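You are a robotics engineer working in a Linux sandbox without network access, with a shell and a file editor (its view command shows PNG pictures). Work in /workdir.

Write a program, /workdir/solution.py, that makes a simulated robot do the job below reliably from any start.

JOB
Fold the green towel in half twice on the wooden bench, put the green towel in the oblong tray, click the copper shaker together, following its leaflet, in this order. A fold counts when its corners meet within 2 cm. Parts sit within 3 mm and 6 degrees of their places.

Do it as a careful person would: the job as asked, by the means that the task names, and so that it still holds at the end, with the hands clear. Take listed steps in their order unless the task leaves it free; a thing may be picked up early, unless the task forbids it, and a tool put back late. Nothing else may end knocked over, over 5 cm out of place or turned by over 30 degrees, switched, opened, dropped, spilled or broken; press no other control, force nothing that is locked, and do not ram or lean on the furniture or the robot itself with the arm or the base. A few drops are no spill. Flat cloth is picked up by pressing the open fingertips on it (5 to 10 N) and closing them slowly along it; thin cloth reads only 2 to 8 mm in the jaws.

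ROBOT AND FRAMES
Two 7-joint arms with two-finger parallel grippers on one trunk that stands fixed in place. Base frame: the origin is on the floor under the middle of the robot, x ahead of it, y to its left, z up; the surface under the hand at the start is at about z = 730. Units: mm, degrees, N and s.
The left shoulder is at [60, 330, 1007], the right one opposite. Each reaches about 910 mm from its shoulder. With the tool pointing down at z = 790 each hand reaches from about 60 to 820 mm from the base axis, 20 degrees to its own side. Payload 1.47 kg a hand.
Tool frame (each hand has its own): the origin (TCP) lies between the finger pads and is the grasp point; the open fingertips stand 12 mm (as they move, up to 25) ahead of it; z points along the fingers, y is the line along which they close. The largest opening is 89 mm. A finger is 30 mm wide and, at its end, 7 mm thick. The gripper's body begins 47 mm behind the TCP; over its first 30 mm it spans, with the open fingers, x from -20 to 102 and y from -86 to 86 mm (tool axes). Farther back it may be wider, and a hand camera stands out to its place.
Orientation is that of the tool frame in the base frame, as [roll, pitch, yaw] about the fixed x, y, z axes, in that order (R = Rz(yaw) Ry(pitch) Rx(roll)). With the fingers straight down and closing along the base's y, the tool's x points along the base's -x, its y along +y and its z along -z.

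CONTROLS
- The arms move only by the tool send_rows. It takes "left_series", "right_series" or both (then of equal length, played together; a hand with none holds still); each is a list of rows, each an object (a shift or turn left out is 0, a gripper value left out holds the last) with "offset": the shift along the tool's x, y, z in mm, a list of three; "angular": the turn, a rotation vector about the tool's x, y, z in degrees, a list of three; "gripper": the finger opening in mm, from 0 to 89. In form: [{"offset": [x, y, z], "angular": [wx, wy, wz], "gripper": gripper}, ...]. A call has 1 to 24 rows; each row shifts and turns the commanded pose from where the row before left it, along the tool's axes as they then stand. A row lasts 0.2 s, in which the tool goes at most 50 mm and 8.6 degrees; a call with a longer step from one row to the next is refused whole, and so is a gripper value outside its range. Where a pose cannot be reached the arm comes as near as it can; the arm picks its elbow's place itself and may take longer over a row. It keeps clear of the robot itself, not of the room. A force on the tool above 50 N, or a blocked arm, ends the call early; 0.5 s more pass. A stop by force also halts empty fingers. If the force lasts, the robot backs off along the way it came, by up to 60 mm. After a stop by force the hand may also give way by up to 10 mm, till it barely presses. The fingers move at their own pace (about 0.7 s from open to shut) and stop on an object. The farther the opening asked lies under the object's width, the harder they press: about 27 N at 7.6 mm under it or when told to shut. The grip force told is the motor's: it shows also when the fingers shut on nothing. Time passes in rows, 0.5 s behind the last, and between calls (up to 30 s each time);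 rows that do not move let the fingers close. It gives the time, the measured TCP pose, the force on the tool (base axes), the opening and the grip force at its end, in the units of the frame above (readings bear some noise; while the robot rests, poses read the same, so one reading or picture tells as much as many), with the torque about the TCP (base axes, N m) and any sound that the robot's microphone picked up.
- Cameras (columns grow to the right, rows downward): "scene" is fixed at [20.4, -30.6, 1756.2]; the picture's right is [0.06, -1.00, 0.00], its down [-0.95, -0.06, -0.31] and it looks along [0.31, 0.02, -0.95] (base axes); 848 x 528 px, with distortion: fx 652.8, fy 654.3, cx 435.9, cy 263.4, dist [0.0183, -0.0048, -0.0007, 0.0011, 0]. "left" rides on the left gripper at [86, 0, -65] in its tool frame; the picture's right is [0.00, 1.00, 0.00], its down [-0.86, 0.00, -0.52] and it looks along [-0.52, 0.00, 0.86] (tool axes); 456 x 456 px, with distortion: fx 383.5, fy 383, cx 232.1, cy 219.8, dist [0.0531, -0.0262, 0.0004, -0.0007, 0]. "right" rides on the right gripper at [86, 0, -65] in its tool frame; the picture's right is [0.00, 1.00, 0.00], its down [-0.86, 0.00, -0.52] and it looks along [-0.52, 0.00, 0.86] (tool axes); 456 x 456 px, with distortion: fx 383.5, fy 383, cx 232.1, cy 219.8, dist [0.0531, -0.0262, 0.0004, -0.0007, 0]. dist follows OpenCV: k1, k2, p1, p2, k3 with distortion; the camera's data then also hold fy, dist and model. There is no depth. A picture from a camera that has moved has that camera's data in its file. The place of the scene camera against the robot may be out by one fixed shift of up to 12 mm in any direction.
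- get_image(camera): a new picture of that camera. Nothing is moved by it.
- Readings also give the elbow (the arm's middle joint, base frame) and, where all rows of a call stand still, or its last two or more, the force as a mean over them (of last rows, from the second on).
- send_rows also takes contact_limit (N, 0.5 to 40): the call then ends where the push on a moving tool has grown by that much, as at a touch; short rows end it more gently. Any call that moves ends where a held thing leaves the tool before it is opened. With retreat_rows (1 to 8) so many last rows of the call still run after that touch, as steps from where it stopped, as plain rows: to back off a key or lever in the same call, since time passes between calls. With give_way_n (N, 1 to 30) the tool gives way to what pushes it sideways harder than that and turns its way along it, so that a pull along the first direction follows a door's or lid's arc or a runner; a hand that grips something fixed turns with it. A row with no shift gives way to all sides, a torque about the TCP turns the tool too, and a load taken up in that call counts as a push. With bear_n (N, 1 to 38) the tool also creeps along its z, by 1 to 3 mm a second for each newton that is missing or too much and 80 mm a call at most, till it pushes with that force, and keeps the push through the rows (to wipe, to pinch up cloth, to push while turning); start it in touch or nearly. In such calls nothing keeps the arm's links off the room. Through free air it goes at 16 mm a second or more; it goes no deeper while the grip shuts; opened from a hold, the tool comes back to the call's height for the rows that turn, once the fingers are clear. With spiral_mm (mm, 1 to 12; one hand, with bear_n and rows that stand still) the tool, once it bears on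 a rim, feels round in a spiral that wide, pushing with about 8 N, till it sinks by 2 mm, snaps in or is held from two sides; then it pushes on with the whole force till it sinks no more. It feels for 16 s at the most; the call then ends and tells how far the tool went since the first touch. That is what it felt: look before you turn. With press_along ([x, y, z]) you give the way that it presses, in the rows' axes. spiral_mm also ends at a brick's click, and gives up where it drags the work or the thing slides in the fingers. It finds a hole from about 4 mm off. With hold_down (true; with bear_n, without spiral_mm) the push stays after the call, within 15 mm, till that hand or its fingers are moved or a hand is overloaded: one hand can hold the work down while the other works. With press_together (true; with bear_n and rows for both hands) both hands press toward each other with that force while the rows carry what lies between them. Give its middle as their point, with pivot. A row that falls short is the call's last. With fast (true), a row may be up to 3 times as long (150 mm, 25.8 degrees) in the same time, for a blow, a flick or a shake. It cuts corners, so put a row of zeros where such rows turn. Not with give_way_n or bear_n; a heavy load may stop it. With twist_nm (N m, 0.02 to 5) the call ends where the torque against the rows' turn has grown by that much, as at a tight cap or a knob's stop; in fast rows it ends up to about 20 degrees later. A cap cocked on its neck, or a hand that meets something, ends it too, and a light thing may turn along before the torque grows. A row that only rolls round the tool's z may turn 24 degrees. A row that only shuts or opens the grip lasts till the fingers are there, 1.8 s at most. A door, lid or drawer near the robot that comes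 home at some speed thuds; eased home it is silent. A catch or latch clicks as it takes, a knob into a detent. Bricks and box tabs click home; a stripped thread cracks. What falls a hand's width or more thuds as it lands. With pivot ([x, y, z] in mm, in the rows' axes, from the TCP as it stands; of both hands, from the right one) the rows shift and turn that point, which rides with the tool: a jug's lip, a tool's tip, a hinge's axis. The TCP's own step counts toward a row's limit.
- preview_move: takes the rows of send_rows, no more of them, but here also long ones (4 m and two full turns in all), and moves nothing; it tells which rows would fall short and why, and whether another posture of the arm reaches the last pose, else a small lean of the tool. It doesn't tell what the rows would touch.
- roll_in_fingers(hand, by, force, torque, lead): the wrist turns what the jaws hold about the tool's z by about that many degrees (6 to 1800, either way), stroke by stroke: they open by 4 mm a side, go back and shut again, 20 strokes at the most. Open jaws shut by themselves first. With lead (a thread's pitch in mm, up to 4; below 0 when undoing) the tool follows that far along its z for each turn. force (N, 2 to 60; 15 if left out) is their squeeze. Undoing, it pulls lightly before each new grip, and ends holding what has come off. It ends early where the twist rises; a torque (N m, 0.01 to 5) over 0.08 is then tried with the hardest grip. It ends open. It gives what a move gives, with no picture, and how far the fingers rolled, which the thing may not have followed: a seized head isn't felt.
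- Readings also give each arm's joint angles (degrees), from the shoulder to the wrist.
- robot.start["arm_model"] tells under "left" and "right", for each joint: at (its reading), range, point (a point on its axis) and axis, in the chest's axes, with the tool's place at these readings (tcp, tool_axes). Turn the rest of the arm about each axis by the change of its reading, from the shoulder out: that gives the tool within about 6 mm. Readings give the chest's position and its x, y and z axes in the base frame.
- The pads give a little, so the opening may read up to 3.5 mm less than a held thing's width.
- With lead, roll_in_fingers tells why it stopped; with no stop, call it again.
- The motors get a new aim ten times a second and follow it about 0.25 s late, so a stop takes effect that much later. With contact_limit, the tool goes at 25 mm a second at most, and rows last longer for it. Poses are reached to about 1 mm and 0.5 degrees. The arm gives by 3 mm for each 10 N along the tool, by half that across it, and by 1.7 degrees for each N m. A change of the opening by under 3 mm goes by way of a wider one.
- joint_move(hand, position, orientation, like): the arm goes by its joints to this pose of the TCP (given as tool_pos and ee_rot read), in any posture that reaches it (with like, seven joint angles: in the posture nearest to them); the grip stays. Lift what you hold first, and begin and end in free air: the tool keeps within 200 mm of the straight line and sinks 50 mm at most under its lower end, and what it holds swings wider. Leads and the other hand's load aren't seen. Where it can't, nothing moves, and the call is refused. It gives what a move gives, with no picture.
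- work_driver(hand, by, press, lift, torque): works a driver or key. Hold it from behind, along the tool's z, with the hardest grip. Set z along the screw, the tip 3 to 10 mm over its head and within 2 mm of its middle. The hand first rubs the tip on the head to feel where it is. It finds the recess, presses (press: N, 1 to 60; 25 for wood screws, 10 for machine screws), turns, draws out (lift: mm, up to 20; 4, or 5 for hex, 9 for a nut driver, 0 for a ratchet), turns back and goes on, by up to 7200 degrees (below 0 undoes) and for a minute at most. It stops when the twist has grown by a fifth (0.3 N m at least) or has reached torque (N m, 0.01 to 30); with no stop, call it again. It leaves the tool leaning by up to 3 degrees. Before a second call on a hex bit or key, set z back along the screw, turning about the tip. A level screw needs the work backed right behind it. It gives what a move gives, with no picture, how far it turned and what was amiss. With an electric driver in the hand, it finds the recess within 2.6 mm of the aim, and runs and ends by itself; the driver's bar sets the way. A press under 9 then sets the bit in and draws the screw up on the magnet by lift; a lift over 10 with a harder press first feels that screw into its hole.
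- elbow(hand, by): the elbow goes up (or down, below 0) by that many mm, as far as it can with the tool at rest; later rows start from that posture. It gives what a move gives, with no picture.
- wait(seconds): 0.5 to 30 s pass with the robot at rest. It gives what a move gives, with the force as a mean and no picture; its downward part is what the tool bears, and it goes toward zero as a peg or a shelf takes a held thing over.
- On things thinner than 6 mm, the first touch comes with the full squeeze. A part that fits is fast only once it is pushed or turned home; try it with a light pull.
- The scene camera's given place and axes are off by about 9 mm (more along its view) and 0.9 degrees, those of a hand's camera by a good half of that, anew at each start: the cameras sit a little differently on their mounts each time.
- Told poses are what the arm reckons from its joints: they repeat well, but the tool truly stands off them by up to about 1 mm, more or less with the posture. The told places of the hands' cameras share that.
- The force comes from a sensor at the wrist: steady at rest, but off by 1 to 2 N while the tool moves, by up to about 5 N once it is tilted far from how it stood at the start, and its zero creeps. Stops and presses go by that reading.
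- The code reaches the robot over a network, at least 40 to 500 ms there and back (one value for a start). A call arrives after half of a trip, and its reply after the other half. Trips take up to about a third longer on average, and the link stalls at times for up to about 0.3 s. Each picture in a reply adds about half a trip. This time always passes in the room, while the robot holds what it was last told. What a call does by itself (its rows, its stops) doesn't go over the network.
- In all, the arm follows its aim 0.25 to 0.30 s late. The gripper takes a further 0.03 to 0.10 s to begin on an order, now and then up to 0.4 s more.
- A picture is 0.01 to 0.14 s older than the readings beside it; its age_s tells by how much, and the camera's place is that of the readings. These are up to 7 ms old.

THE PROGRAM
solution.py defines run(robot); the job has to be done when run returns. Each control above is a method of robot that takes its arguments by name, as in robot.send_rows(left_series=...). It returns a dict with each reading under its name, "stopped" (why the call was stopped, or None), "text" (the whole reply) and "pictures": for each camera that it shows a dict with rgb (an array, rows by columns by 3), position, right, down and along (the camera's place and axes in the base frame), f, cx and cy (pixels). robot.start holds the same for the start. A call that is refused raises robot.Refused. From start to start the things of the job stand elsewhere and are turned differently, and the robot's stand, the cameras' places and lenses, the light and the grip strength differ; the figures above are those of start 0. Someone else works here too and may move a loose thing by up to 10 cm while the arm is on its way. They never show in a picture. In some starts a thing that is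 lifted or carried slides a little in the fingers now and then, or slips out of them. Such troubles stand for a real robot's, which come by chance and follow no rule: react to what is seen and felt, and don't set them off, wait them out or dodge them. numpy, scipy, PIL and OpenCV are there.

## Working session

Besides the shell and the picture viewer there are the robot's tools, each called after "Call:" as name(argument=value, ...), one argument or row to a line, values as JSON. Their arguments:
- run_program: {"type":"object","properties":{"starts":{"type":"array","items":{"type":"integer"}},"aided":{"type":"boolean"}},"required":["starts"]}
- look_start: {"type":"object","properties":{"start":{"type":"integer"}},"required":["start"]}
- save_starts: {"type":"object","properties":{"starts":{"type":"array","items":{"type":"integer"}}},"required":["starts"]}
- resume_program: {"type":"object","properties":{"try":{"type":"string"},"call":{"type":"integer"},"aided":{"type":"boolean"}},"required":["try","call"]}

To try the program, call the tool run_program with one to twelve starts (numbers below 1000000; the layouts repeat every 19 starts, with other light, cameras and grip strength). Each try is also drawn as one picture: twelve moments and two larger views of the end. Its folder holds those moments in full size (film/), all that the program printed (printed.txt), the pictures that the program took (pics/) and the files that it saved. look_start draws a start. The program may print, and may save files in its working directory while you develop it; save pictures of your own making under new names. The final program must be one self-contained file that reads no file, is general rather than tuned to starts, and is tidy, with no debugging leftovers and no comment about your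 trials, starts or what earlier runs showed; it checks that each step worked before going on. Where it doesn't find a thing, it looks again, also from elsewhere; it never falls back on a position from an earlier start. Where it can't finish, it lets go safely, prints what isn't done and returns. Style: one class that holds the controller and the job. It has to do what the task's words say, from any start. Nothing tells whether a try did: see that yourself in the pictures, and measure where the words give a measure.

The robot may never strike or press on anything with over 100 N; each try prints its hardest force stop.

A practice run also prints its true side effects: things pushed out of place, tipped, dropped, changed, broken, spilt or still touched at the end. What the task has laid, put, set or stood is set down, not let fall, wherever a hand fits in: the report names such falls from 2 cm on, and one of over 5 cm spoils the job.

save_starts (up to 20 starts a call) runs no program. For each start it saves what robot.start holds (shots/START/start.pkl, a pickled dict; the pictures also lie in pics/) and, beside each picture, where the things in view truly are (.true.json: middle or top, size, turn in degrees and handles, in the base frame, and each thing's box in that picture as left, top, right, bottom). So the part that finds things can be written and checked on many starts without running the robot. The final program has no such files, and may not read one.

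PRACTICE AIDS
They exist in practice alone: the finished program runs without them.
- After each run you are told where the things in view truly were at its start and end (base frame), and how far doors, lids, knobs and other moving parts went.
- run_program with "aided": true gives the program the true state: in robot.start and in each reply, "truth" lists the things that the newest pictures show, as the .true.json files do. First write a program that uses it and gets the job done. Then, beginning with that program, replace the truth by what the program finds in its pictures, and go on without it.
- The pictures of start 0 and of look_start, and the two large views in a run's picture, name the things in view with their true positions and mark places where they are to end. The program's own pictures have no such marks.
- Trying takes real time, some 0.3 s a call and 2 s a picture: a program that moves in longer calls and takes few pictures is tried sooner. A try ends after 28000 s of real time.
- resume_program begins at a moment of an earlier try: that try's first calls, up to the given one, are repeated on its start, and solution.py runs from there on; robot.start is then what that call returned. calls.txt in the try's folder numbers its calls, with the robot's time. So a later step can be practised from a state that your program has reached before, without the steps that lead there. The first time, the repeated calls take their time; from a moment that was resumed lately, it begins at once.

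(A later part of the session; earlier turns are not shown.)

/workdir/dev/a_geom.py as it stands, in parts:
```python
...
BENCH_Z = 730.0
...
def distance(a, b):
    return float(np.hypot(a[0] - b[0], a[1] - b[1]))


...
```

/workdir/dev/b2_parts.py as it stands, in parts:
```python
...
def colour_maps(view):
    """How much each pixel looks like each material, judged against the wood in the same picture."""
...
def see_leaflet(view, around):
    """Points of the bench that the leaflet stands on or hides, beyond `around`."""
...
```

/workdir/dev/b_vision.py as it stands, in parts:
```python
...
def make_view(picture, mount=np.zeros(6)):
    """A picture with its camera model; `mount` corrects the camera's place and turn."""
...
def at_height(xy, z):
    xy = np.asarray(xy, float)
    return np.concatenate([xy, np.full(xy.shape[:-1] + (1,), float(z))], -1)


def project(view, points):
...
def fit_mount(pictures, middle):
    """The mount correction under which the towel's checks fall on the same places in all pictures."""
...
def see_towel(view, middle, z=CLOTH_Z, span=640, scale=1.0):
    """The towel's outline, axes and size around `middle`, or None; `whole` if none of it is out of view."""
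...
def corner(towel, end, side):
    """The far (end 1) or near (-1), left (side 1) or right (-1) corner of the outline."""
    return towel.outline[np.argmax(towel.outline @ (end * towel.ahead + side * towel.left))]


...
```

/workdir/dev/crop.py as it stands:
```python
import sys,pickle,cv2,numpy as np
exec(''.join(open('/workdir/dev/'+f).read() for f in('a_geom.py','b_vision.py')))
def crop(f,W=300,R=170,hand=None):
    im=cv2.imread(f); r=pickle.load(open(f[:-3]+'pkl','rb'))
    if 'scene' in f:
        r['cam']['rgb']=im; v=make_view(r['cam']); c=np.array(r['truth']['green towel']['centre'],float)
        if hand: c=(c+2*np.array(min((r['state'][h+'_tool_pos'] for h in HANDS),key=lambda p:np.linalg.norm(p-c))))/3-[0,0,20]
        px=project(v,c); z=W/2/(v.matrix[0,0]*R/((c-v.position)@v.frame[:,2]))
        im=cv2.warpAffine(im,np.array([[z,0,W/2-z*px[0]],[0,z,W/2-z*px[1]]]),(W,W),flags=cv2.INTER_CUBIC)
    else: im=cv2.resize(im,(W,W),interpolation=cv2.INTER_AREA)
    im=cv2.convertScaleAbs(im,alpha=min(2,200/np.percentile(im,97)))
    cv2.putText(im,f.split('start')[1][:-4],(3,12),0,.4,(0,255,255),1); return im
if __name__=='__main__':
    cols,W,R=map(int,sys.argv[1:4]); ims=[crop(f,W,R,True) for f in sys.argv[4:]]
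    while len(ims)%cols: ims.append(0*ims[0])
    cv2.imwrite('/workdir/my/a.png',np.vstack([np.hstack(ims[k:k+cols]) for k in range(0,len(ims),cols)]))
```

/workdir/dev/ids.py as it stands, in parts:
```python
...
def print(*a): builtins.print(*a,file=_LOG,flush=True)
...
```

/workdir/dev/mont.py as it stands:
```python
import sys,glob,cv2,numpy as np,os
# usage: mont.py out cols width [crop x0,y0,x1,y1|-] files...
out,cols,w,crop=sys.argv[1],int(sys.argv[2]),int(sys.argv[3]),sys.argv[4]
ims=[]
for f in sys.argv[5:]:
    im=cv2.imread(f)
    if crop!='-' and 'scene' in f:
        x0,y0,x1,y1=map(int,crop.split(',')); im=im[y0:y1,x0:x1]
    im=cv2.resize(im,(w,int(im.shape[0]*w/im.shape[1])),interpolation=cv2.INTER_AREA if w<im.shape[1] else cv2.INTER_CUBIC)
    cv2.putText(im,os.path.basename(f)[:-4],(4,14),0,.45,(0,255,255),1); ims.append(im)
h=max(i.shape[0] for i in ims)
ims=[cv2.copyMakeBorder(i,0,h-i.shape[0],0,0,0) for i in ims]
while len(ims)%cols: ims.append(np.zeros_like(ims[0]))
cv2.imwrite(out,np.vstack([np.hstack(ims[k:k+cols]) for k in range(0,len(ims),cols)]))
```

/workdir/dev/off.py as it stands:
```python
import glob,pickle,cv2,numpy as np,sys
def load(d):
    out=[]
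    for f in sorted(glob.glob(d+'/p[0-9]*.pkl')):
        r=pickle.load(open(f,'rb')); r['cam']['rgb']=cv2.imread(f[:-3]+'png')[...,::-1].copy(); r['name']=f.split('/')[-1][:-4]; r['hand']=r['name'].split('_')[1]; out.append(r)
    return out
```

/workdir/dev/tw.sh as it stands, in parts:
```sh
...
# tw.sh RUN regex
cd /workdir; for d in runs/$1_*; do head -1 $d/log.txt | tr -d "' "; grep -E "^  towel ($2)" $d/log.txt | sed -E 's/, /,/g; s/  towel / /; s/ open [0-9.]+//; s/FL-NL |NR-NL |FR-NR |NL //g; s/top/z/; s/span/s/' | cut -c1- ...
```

View /workdir/my/a.png

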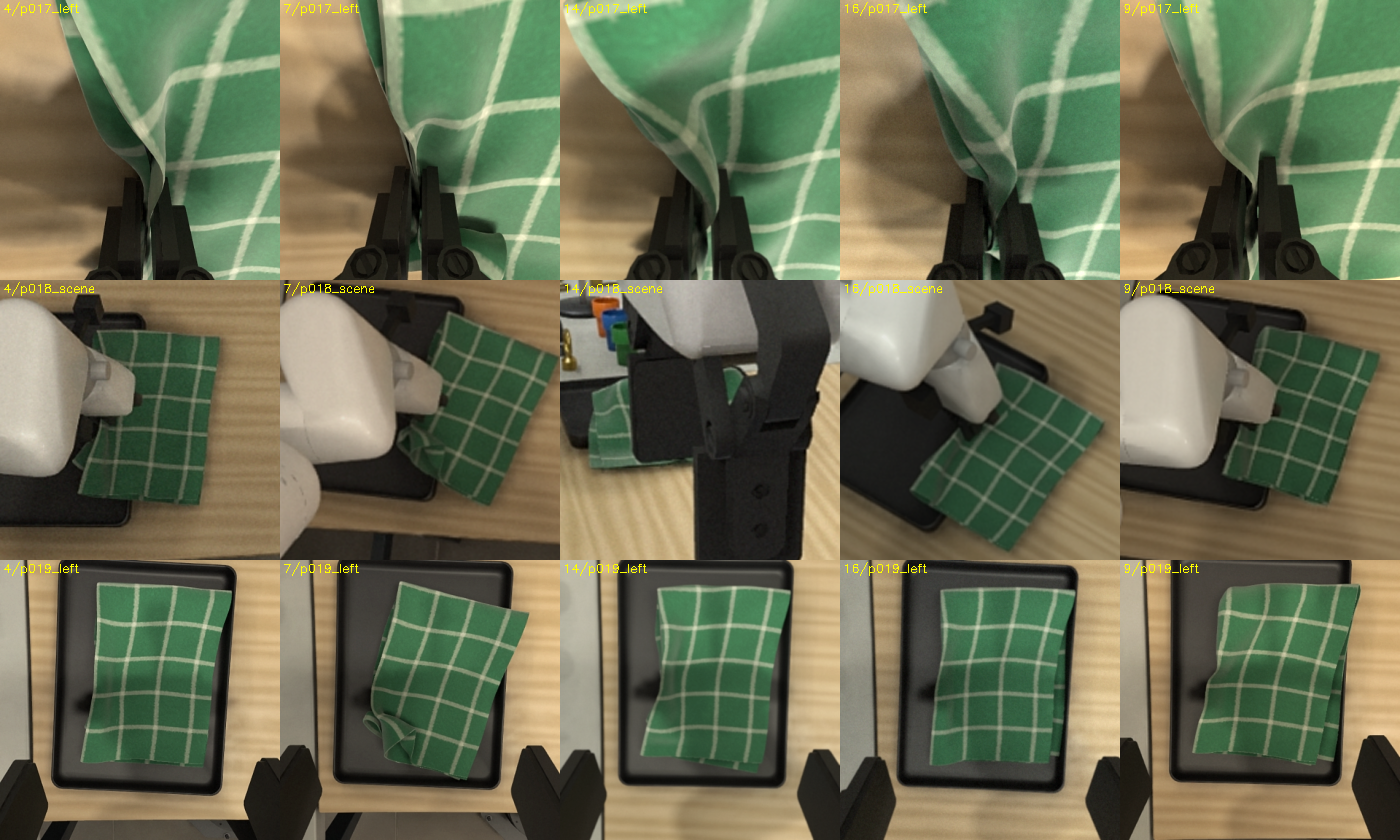

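```bash
cd /workdir/dev
grep -E "PIC" ../runs/027_start5/log.txt | cut -c1-60 | tail -9; for k in 5 7 14 4; do grep -E "^  towel (pinched2|over|down|opened|spread|FOLD2)" ../runs/027_start$k/log.txt | sed -n '4,10p' | sed -E 's/, /,/g; s/  towel / /;s/FL-NL |NR-NL |FR-NR |NL //g;s/open.*//'; grep -E "turn_over" ../runs/027_start$k/log.txt | tail -2 | grep -oE " w[0-9.]+" | tr '\n' ' '; echo; done; python3 crop.py 4 300 170 $(for n in 12 13 14; do for k in 5 7 14 4; do ls ../runs/027_start$k/p0$n*.png; done; done)
```

```text
#37 PIC p011_left view_from_above<survey_towel
#44 PIC p012_left near_corner<run
#47 PIC p013_left run<<module>
#63 PIC p014_left view_from_above<survey_towel
#66 PIC p015_left view_from_above<run
#76 PIC p016_left view_from_above<survey_towel
#81 PIC p017_left run<<module>
#83 PIC p018_scene run<<module>
#90 PIC p019_left view_from_above<survey_towel
 pinched2 w9.9 [358,248,731] [1,2,7] [17,-414,1] [12,6,26] top 758 
 over [358,249,731] [1,1,7] [-17,-182,0] [47,92,38] top 786 
 down [358,250,731] [0,2,5] [-17,-177,0] [36,101,19] top 770 
 
 spread [352,266,731] [-1,1,2] [6,-174,0] [-14,162,6] top 759 
 spread [352,265,731] [0,1,1] [5,-175,0] [-13,163,3] top 757 
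 FOLD2 [353,265,731] [0,1,1] [5,-176,0] [-13,164,3] top 757 
 w9.9  w9.9 
 pinched2 w8.8 [379,352,731] [-3,0,5] [-14,-413,5] [6,15,28] top 764 
 over [380,353,731] [-4,0,5] [0,-77,35] [2,-1,8] top 796 
 down [380,356,731] [-4,1,2] [-6,-64,13] [2,0,8] top 779 
 
 spread [380,354,731] [-4,0,1] [-12,-8,8] [1,6,-6] top 757 
 spread [380,353,731] [-4,0,1] [-12,-7,7] [1,5,-5] top 757 
 FOLD2 [382,352,731] [-4,1,1] [-12,-6,7] [1,5,-5] top 751 
 w6.8  w6.8 
 pinched2 w4.3 [306,304,731] [-4,-2,6] [11,-413,0] [3,2,5] top 752 
 over [306,304,731] [-4,-1,4] [3,-69,30] [6,-3,6] top 783 
 down [305,305,731] [-3,-2,1] [-3,-54,8] [6,-3,7] top 763 
 
 spread [307,302,731] [-4,-1,1] [-9,4,5] [7,16,-3] top 762 
 spread [307,300,731] [-4,-2,1] [-10,4,5] [7,16,-3] top 762 
 FOLD2 [308,299,731] [-4,-1,1] [-9,5,5] [7,15,-3] top 762 
 w4.3  w4.3 
 pinched2 w7.2 [302,244,731] [-2,4,6] [14,-414,8] [-1,12,25] top 767 
 over [302,244,731] [-2,4,6] [15,-74,39] [-4,12,28] top 798 
 down [301,246,731] [-2,4,3] [6,-59,18] [-3,16,26] top 777 
 
 spread [303,245,731] [-2,4,2] [-10,-3,9] [-2,5,-8] top 753 
 spread [303,245,731] [-2,5,2] [-10,-2,8] [-2,5,-8] top 753 
 FOLD2 [304,245,731] [-2,4,2] [-11,-3,8] [-1,5,-8] top 749 
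 w6.8  w6.8 
```

View /workdir/my/a.png

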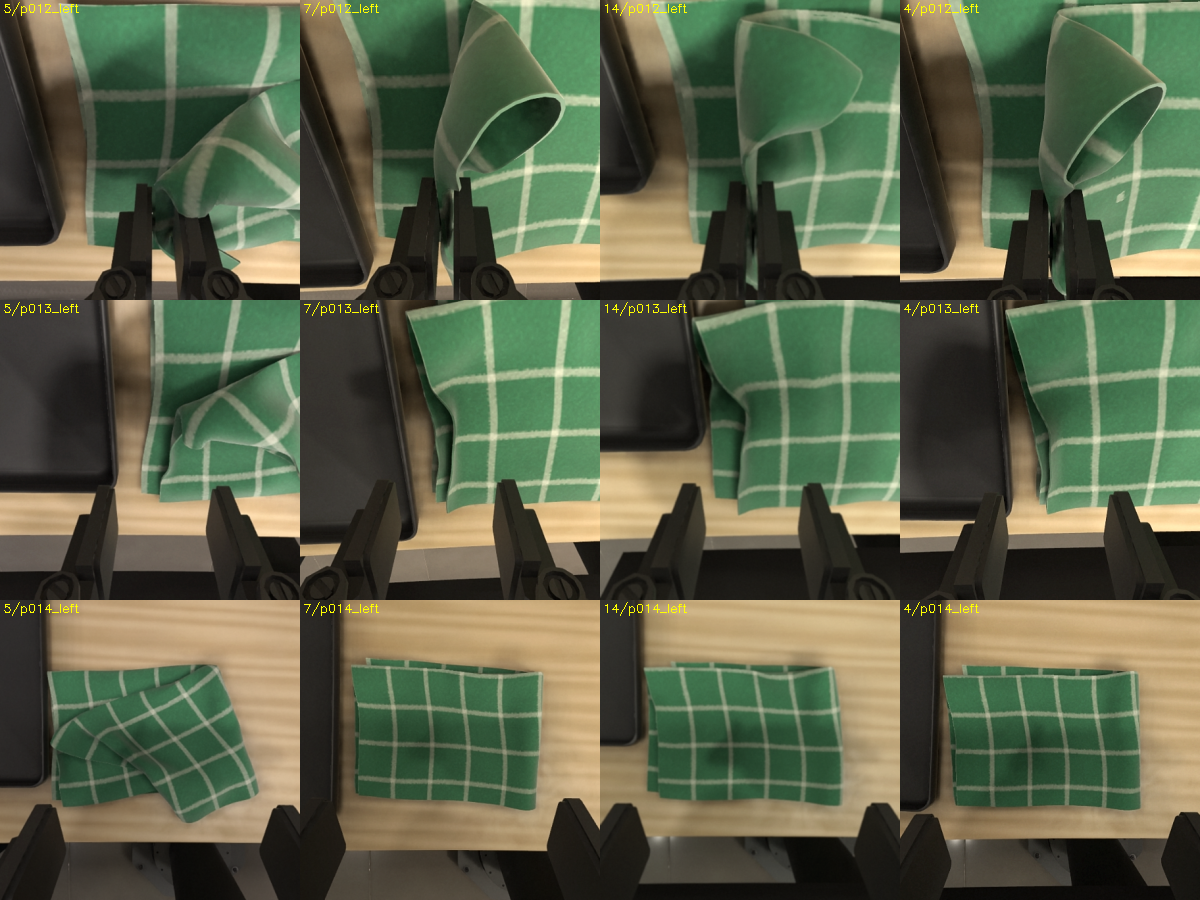

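```bash
cd /workdir/dev; python3 crop.py 3 400 170 ../runs/027_start7/p016*.png ../runs/027_start7/p017*.png ../runs/027_start7/p019*.png; grep -vE "PIC|towel" ../runs/027_start7/log.txt | sed -n '/#67 /,/#86 /p' | sed -E 's/ J\[.*//; s/, /,/g' | cut -c1-170
```

```text
#67 [slide<run] joint_move t=152.1 l [438.0,244.9,869.9] [-63,0,0] F[-0.2,0.0,0.0] w88.4 g0.1
#68 [touch<slide]  t=153.9 l [437.7,246.3,762.9] [-62,0,0] F[0.0,-0.1,-0.1] w70.5 g0.1
#69 [touch<slide] B t=157.2 l [438.5,245.9,752.4] [-62,0,0] F[0.4,-0.5,4.8] w69.9 g0.8
#70 [slide<run] B t=159.7 l [464.3,176.6,752.7] [-63,0,0] F[-0.5,1.4,4.6] w70.5 g1.0
#71 [slide<run] B t=163.2 l [465.4,175.7,752.5] [29,0,0] F[-0.2,-0.4,5.5] w70.5 g1.1
#72 [rise<slide]  t=164.6 l [463.9,175.6,847.4] [29,0,0] F[-0.1,-0.1,-0.1] w69.5 g0.1
#73 [rise<view_from_above]  t=166.1 l [464.1,174.6,950.1] [29,0,0] F[0.1,0.1,0.0] w69.5 g0.0
#74 [grip<view_from_above]  t=167.8 l [465.0,174.5,950.2] [29,0,0] F[-0.1,0.0,-0.1] w88.8 g0.1
#77 [run<<module>] joint_move t=171.7 l [439.6,219.9,900.2] [-1,0,0] F[-0.2,0.0,-0.2] w88.8 g0.1
#78 [touch<pinch]  t=173.8 l [440.8,247.8,762.7] [-1,-3,0] F[-0.2,0.0,0.1] w37.6 g0.1
#79 [touch<pinch] B t=176.5 l [441.6,246.1,755.8] [-1,-3,0] F[-2.2,-0.4,8.8] w38.4 g0.8
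#80 [pinch<run] B t=179.6 l [442.2,229.0,757.9] [-1,-3,-1] F[0.1,2.1,7.9] w5.6 g4.1
#82 [run<<module>]  t=185.3 l [446.8,391.0,800.7] [-2,0,1] F[0.0,-0.1,-0.4] w3.2 g24.7
#84 [run<<module>]  t=188.6 l [451.1,482.1,803.7] [-2,0,0] F[0.1,0.3,-0.4] w3.2 g24.6
#85 [lay<run]  t=190.7 l [452.1,511.8,767.7] [-2,0,0] F[0.7,-0.7,1.2] w3.2 g24.6
#86 [lay<run]  t=193.6 l [451.8,533.6,826.5] [-2,0,0] F[0.0,0.1,-0.2] w44.5 g0.1
```

View /workdir/my/a.png

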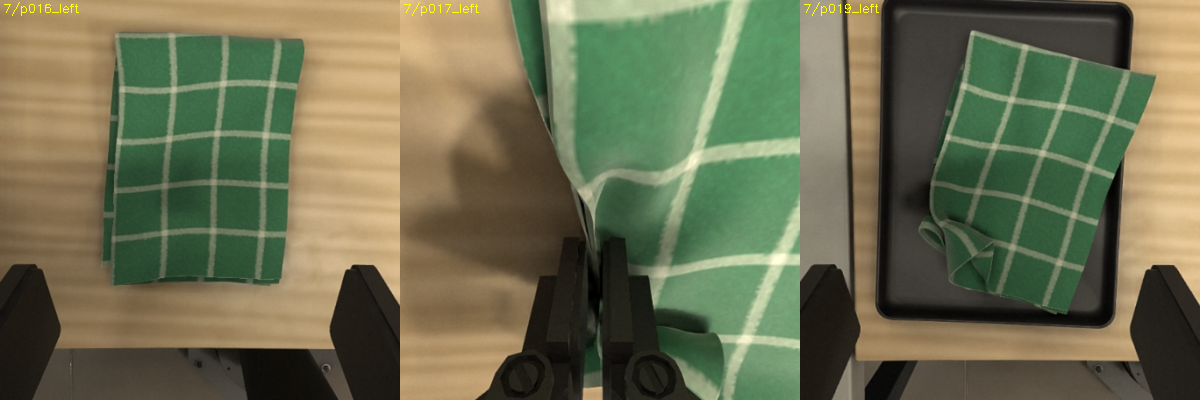

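```bash
cd /workdir/dev; cat > t8.py <<'E'
import sys,json,glob
exec(''.join(open(f).read() for f in('a_geom.py','b_vision.py','b2_parts.py')))
from off import load
DBG=lambda *a:0
ims=[]
for d in ['027_start0','027_start4','027_start9','025_start15','024_start6','023_start12']:
    P=[r for r in load('../runs/'+d) if r['hand']=='right' and 'calibrate' in r['tag']]
    if not P: print(d,'none'); continue
    T=np.array(P[0]['truth']['green towel']['centre'][:2]); m=fit_mount([P[2]['cam'],P[0]['cam'],P[1]['cam']],T)
    v=make_view(P[2]['cam'],m); c=colour_maps(v)
    im=v.rgb[...,::-1].copy(); L=see_leaflet(v,T)
    for p in project(v,at_height(L,BENCH_Z)).astype(int): cv2.circle(im,tuple(map(int,p)),0,(0,0,255))
    ims.append(np.vstack([im[:200],cv2.cvtColor((c['pale'][:200]*255).astype('uint8'),cv2.COLOR_GRAY2BGR)]))
while len(ims)%3: ims.append(ims[0]*0)
cv2.imwrite('../my/a.png',np.vstack([np.hstack(ims[i:i+3]) for i in range(0,len(ims),3)]))
E
python3 t8.py; python3 - <<'E'
import json,glob,numpy as np
edge={0:209,6:209,4:259,10:259,11:259,14:259,2:309,5:309,7:309,16:309,1:359,9:359,15:359,18:359,3:409,8:409,12:409,13:409,17:409}
for k in range(19):
    T={}
    for kk in (k,k+19):
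        for f in glob.glob(f'/workdir/shots/{kk}/pics/*.true.json'):
            j=json.load(open(f)); j=j if isinstance(j,list) else j.get('things',j)
            for t in j: T[t['name']]=t
    C=np.array(T['green towel']['own_corners'])[:,:2]; l=T.get('shaker leaflet'); tr=T.get('oblong tray') or T.get('tray')
    n=C[2]-C[1]; n/=np.linalg.norm(n); a=np.array([-n[1],n[0]])
    P={x[-4:]:np.array(T[x]['centre'][:2])-C[2] for x in('shaker boot','shaker tin','strainer','shaker dome','shaker cap') if x in T}
    print(k,'gap',int(C[:,0].min()-edge[k]),'FR',C[3].astype(int).tolist(),'leaf',l and [int(l['centre'][0]-85-C[3,0]),int(l['centre'][1]-C[3,1])],'tray',tr and (np.array((tr.get('centre') or tr['top'])[:2])-C[1]-[0,101]).astype(int).tolist(),{p:(int(v@a),int(v@n)) for p,v in P.items() if v@n<110})
E
```

```text
023_start12 none
0 gap 45 FR [554, -179] leaf [63, 9] tray [113, 27] {'boot': (161, 77), 'iner': (41, 90), 'dome': (260, 44)}
1 gap 31 FR [690, -166] leaf None tray [151, 0] {' tin': (264, 109), 'iner': (105, 96), 'dome': (15, 97)}
2 gap 45 FR [654, -179] leaf None tray [137, 16] {'boot': (110, 70), 'iner': (-3, 92), ' cap': (262, 43)}
3 gap 57 FR [765, -261] leaf None tray [171, 12] {'boot': (144, 106), 'dome': (238, 108)}
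4 gap 45 FR [604, -179] leaf [48, 18] tray [115, 12] {'boot': (159, 64), 'dome': (267, 84), ' cap': (57, 37)}
5 gap 61 FR [670, -168] leaf [28, 33] tray [134, 10] {'boot': (133, 87), 'iner': (35, 88), 'dome': (233, 109)}
6 gap 61 FR [569, -170] leaf None tray [111, 16] {'iner': (-41, 90), ' cap': (59, 85)}
7 gap 47 FR [654, -89] leaf [63, 19] tray [81, 4] {'boot': (145, 64), 'iner': (45, 86)}
8 gap 45 FR [754, -279] leaf None tray [119, 32] {'iner': (45, 73)}
9 gap 19 FR [678, -127] leaf None tray [162, 3] {'boot': (200, 88), 'dome': (319, 108)}
10 gap 43 FR [602, -110] leaf [65, -10] tray [125, -3] {'boot': (177, 78), 'iner': (44, 78)}
11 gap 45 FR [604, -129] leaf [61, 16] tray [156, 17] {'boot': (97, 107), ' tin': (273, 58), 'iner': (-1, 59)}
12 gap 72 FR [780, -237] leaf None tray [144, 29] {'boot': (112, 89), ' tin': (-9, 32)}
13 gap 48 FR [757, -221] leaf None tray [87, 17] {'boot': (161, 85), 'dome': (283, 90)}
14 gap 46 FR [604, -117] leaf None tray [175, 3] {'boot': (115, 107), 'dome': (220, 77)}
15 gap 75 FR [734, -170] leaf None tray [132, 10] {'iner': (-24, 57), 'dome': (237, 46)}
16 gap 45 FR [654, -79] leaf [60, 44] tray [188, 2] {'boot': (119, 96), 'iner': (7, 54), 'dome': (273, 81)}
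17 gap 12 FR [722, -248] leaf None tray [204, 57] {' tin': (313, 57), 'iner': (31, 36), 'dome': (145, 43)}
18 gap 26 FR [684, -141] leaf None tray [104, 24] {' tin': (188, 51), 'dome': (55, 74)}
```

View /workdir/my/a.png

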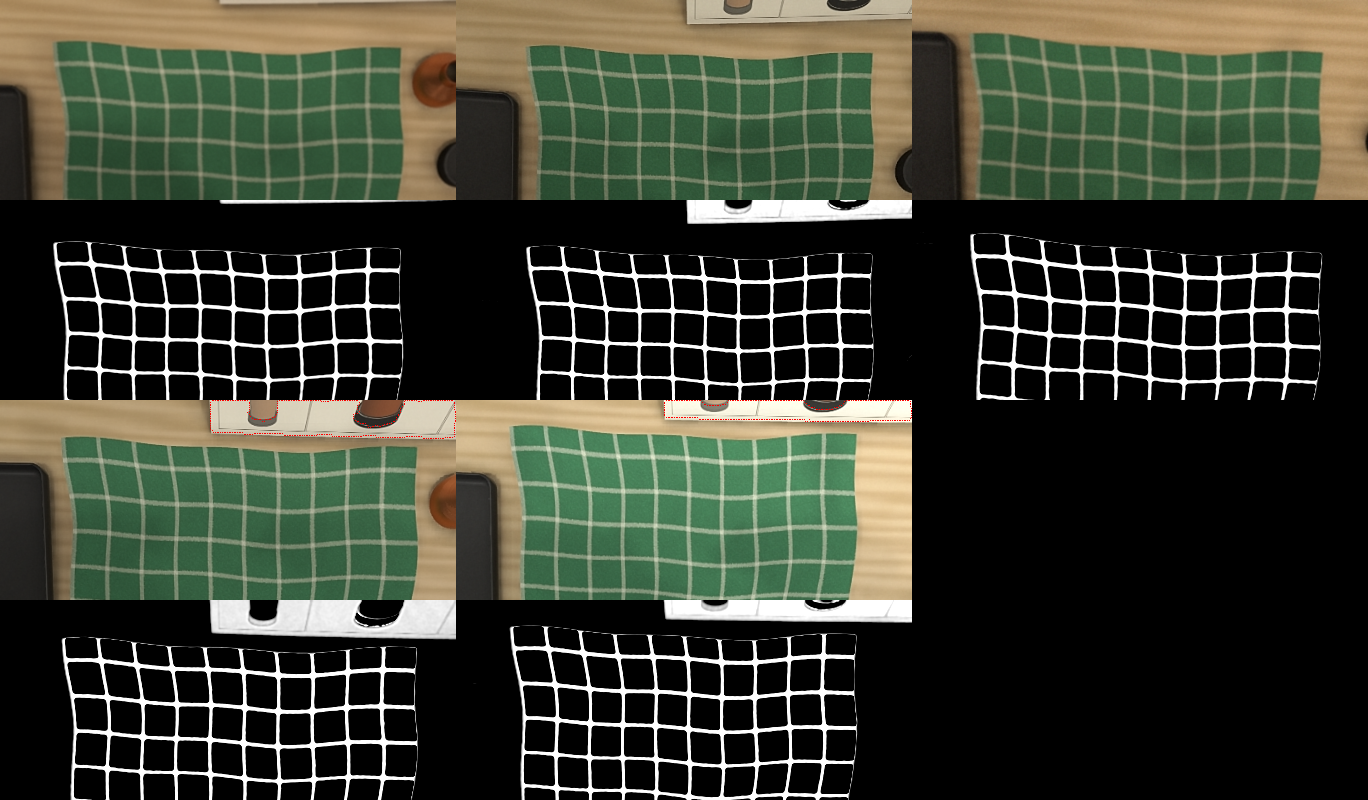

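```bash
cd /workdir/dev; for d in ../runs/02[457]_*; do echo -n "${d#../runs/} "; grep -E "^#[0-9]+ \[(pinch|turn_over)" $d/log.txt | grep -oE " w[0-9.]+ g[0-9]+" | tr -d '\n' | sed 's/ g/\//g; s/ w/ /g' | cut -d' ' -f2,3,6,7,8,10,11; done; python3 mont.py ../my/a.png 3 400 - $(ls ../runs/025_start0/p0*right.png | tail -2) ../runs/027_start4/film/$(ls ../runs/027_start4/film | sed -n 11p)
```

```text
024_start0 2.8/10 3.6/4 4.8/26 4.8/26 4.8/26
024_start16 2.9/8 3.5/6 8.3/11 6.1/5 7.2/8
024_start2 2.8/7 3.2/5 6.8/7 6.4/6 6.4/7
024_start4 2.9/5 2.9/6 8.8/10 6.4/4 8.5/10
024_start5 2.7/11 2.7/9 6.1/12 6.1/11 6.1/11
024_start6 3.1/5 1.6/23 9.8/23 9.0/21 9.0/21
024_start7 3.6/5 5.2/3 7.2/9 6.8/7 6.8/7
024_start9 4.8/5 7.6/18 6.9/6 5.2/2 11.2/23
025_start0 3.2/4 3.6/6 7.2/12 6.8/11 6.8/10 7.2/9 3.6/26
025_start14 3.7/6 2.8/7 8.1/14 4.7/27 4.7/27 4.3/7 4.3/28
025_start15 2.7/11 3.6/10 4.4/24 4.4/25 4.4/25
025_start2 2.8/7 4.4/4 8.4/10 6.4/5 6.4/5 8.4/12 8.0/9
025_start4 2.9/6 2.9/8 6.4/22 6.0/20 6.0/21 7.5/23 5.6/3
025_start9 4.1/4 4.3/6 8.8/21 8.0/20 8.0/20 6.4/18 9.7/20
027_start0 2.8/5 2.8/9 6.8/14 6.0/12 6.0/12
027_start14 2.8/6 2.8/7 4.3/27 4.3/27 4.3/27
027_start16 2.9/8 2.9/8 8.3/15 4.8/26 4.8/25
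027_start2 3.2/5 3.6/4 8.8/23 7.2/20 7.2/21
027_start4 4.0/6 4.4/7 7.2/12 6.8/11 6.8/11
027_start5 2.4/28 2.7/13 9.9/26 9.9/26 9.9/27
027_start7 3.6/5 4.8/3 8.8/10 6.8/5 6.8/5
027_start9 3.6/5 4.3/6 7.6/9 6.4/7 6.4/8
```

View /workdir/my/a.png

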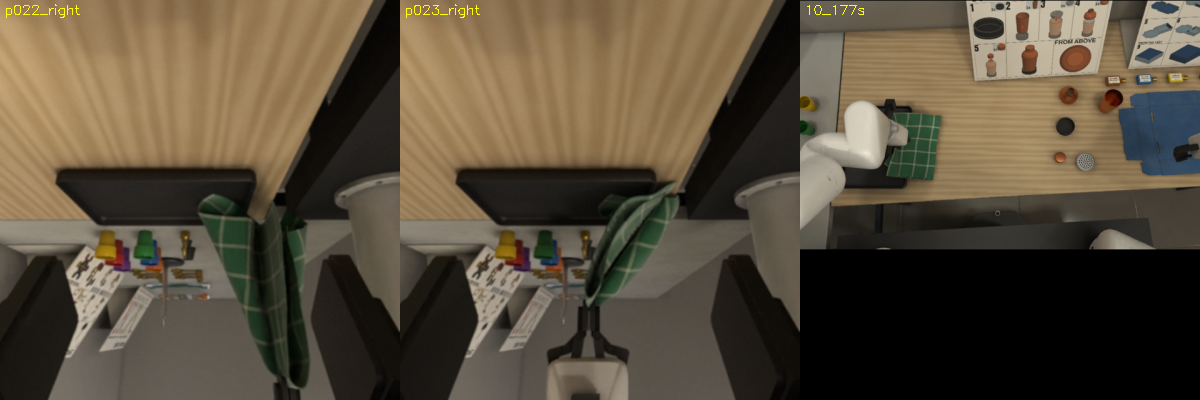

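```bash
cd /workdir/dev; cat > t9.py <<'E'
import sys,json,glob
exec(''.join(open(f).read() for f in('a_geom.py','b_vision.py','b2_parts.py')))
from off import load
DBG=lambda *a:0
def sides(t): return [round(distance(corner(t,1,s),corner(t,-1,s))) for s in(1,-1)]+[round(distance(corner(t,e,1),corner(t,e,-1))) for e in(1,-1)]
for d in sorted(glob.glob('../runs/02[457]_*')):
    o=[]
    P=[r for r in load(d) if 'survey' in r['tag']]
    for r,z in zip(P[:2],(733,736)):
        tr=r['truth']['green towel']; C=np.array(tr['own_corners'])
        t=see_towel(make_view(r['cam'],r['mount']),tr['centre'],z)
        sp=[round(distance(C[0],C[1])),round(distance(C[2],C[3]))] if z==733 else round(max(distance(a,b) for a in C for b in C))
        o.append(f"{sides(t)} {t.size.round().astype(int).tolist()} {t.share:.3f} {'' if t.whole else 'CUT'} e{sp}")
    print(d[8:].replace('start',''),' | '.join(o).replace(', ',','))
E
python3 t9.py
```

```text
024_0 [147,145,422,419] [157,433] 0.500  e[4,9] | [143,155,201,207] [161,219] 0.253  e12
024_16 [144,146,425,421] [158,437] 0.503  e[5,10] | [145,159,200,215] [164,220] 0.260  e21
024_2 [147,145,422,419] [159,434] 0.504  e[5,11] | [141,162,204,211] [164,216] 0.257  e20
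024_4 [146,146,423,423] [159,437] 0.504  e[5,9] | [141,154,207,213] [160,220] 0.257  e19
024_5 [146,147,424,418] [159,433] 0.506  e[7,10] | [153,156,201,206] [165,218] 0.253  e7
024_6 [145,148,425,413] [158,435] 0.500  e[8,17] | [154,155,188,208] [160,214] 0.254  e14
024_7 [142,146,424,422] [161,436] 0.503  e[8,10] | [145,157,205,207] [161,221] 0.253  e14
024_9 [151,138,431,419] [158,443] 0.509  e[19,28] | [143,162,202,202] [167,221] 0.262  e30
025_0 [148,146,425,422] [158,439] 0.502  e[4,8] | [147,156,214,212] [161,227] 0.266  e8
025_14 [145,146,422,417] [157,432] 0.497  e[3,5] | [142,153,206,218] [157,228] 0.260  e15
025_15 [131,108,418,382] [150,432] 0.421  e[18,52] | [184,147,132,150] [183,196] 0.214  e79
025_2 [146,145,424,421] [158,436] 0.500  e[4,7] | [146,153,208,210] [158,225] 0.257  e6
025_4 [147,145,428,425] [157,441] 0.504  e[4,9] | [147,157,215,214] [162,228] 0.269  e10
025_9 [148,144,429,422] [157,438] 0.500  e[2,8] | [146,155,216,208] [160,223] 0.261  e10
027_0 [147,145,431,420] [156,437] 0.499  e[3,6] | [145,158,215,210] [163,226] 0.266  e10
027_14 [146,145,426,417] [156,433] 0.494  e[3,3] | [139,154,210,221] [160,230] 0.267  e21
027_16 [147,145,425,419] [158,433] 0.497  e[0,8] | [145,156,215,210] [164,223] 0.265  e12
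027_2 [147,146,428,419] [156,436] 0.497  e[2,8] | [145,156,213,208] [163,223] 0.262  e12
027_4 [148,142,429,423] [156,440] 0.498  e[4,9] | [146,156,213,210] [165,223] 0.268  e12
027_5 [148,147,425,422] [158,436] 0.503  e[1,8] | [149,157,193,241] [186,244] 0.280  e177
027_7 [148,146,429,420] [157,438] 0.498  e[4,6] | [147,154,214,205] [164,221] 0.264  e13
027_9 [147,147,425,420] [157,433] 0.500  e[2,7] | [147,154,211,206] [164,220] 0.263  e13
```

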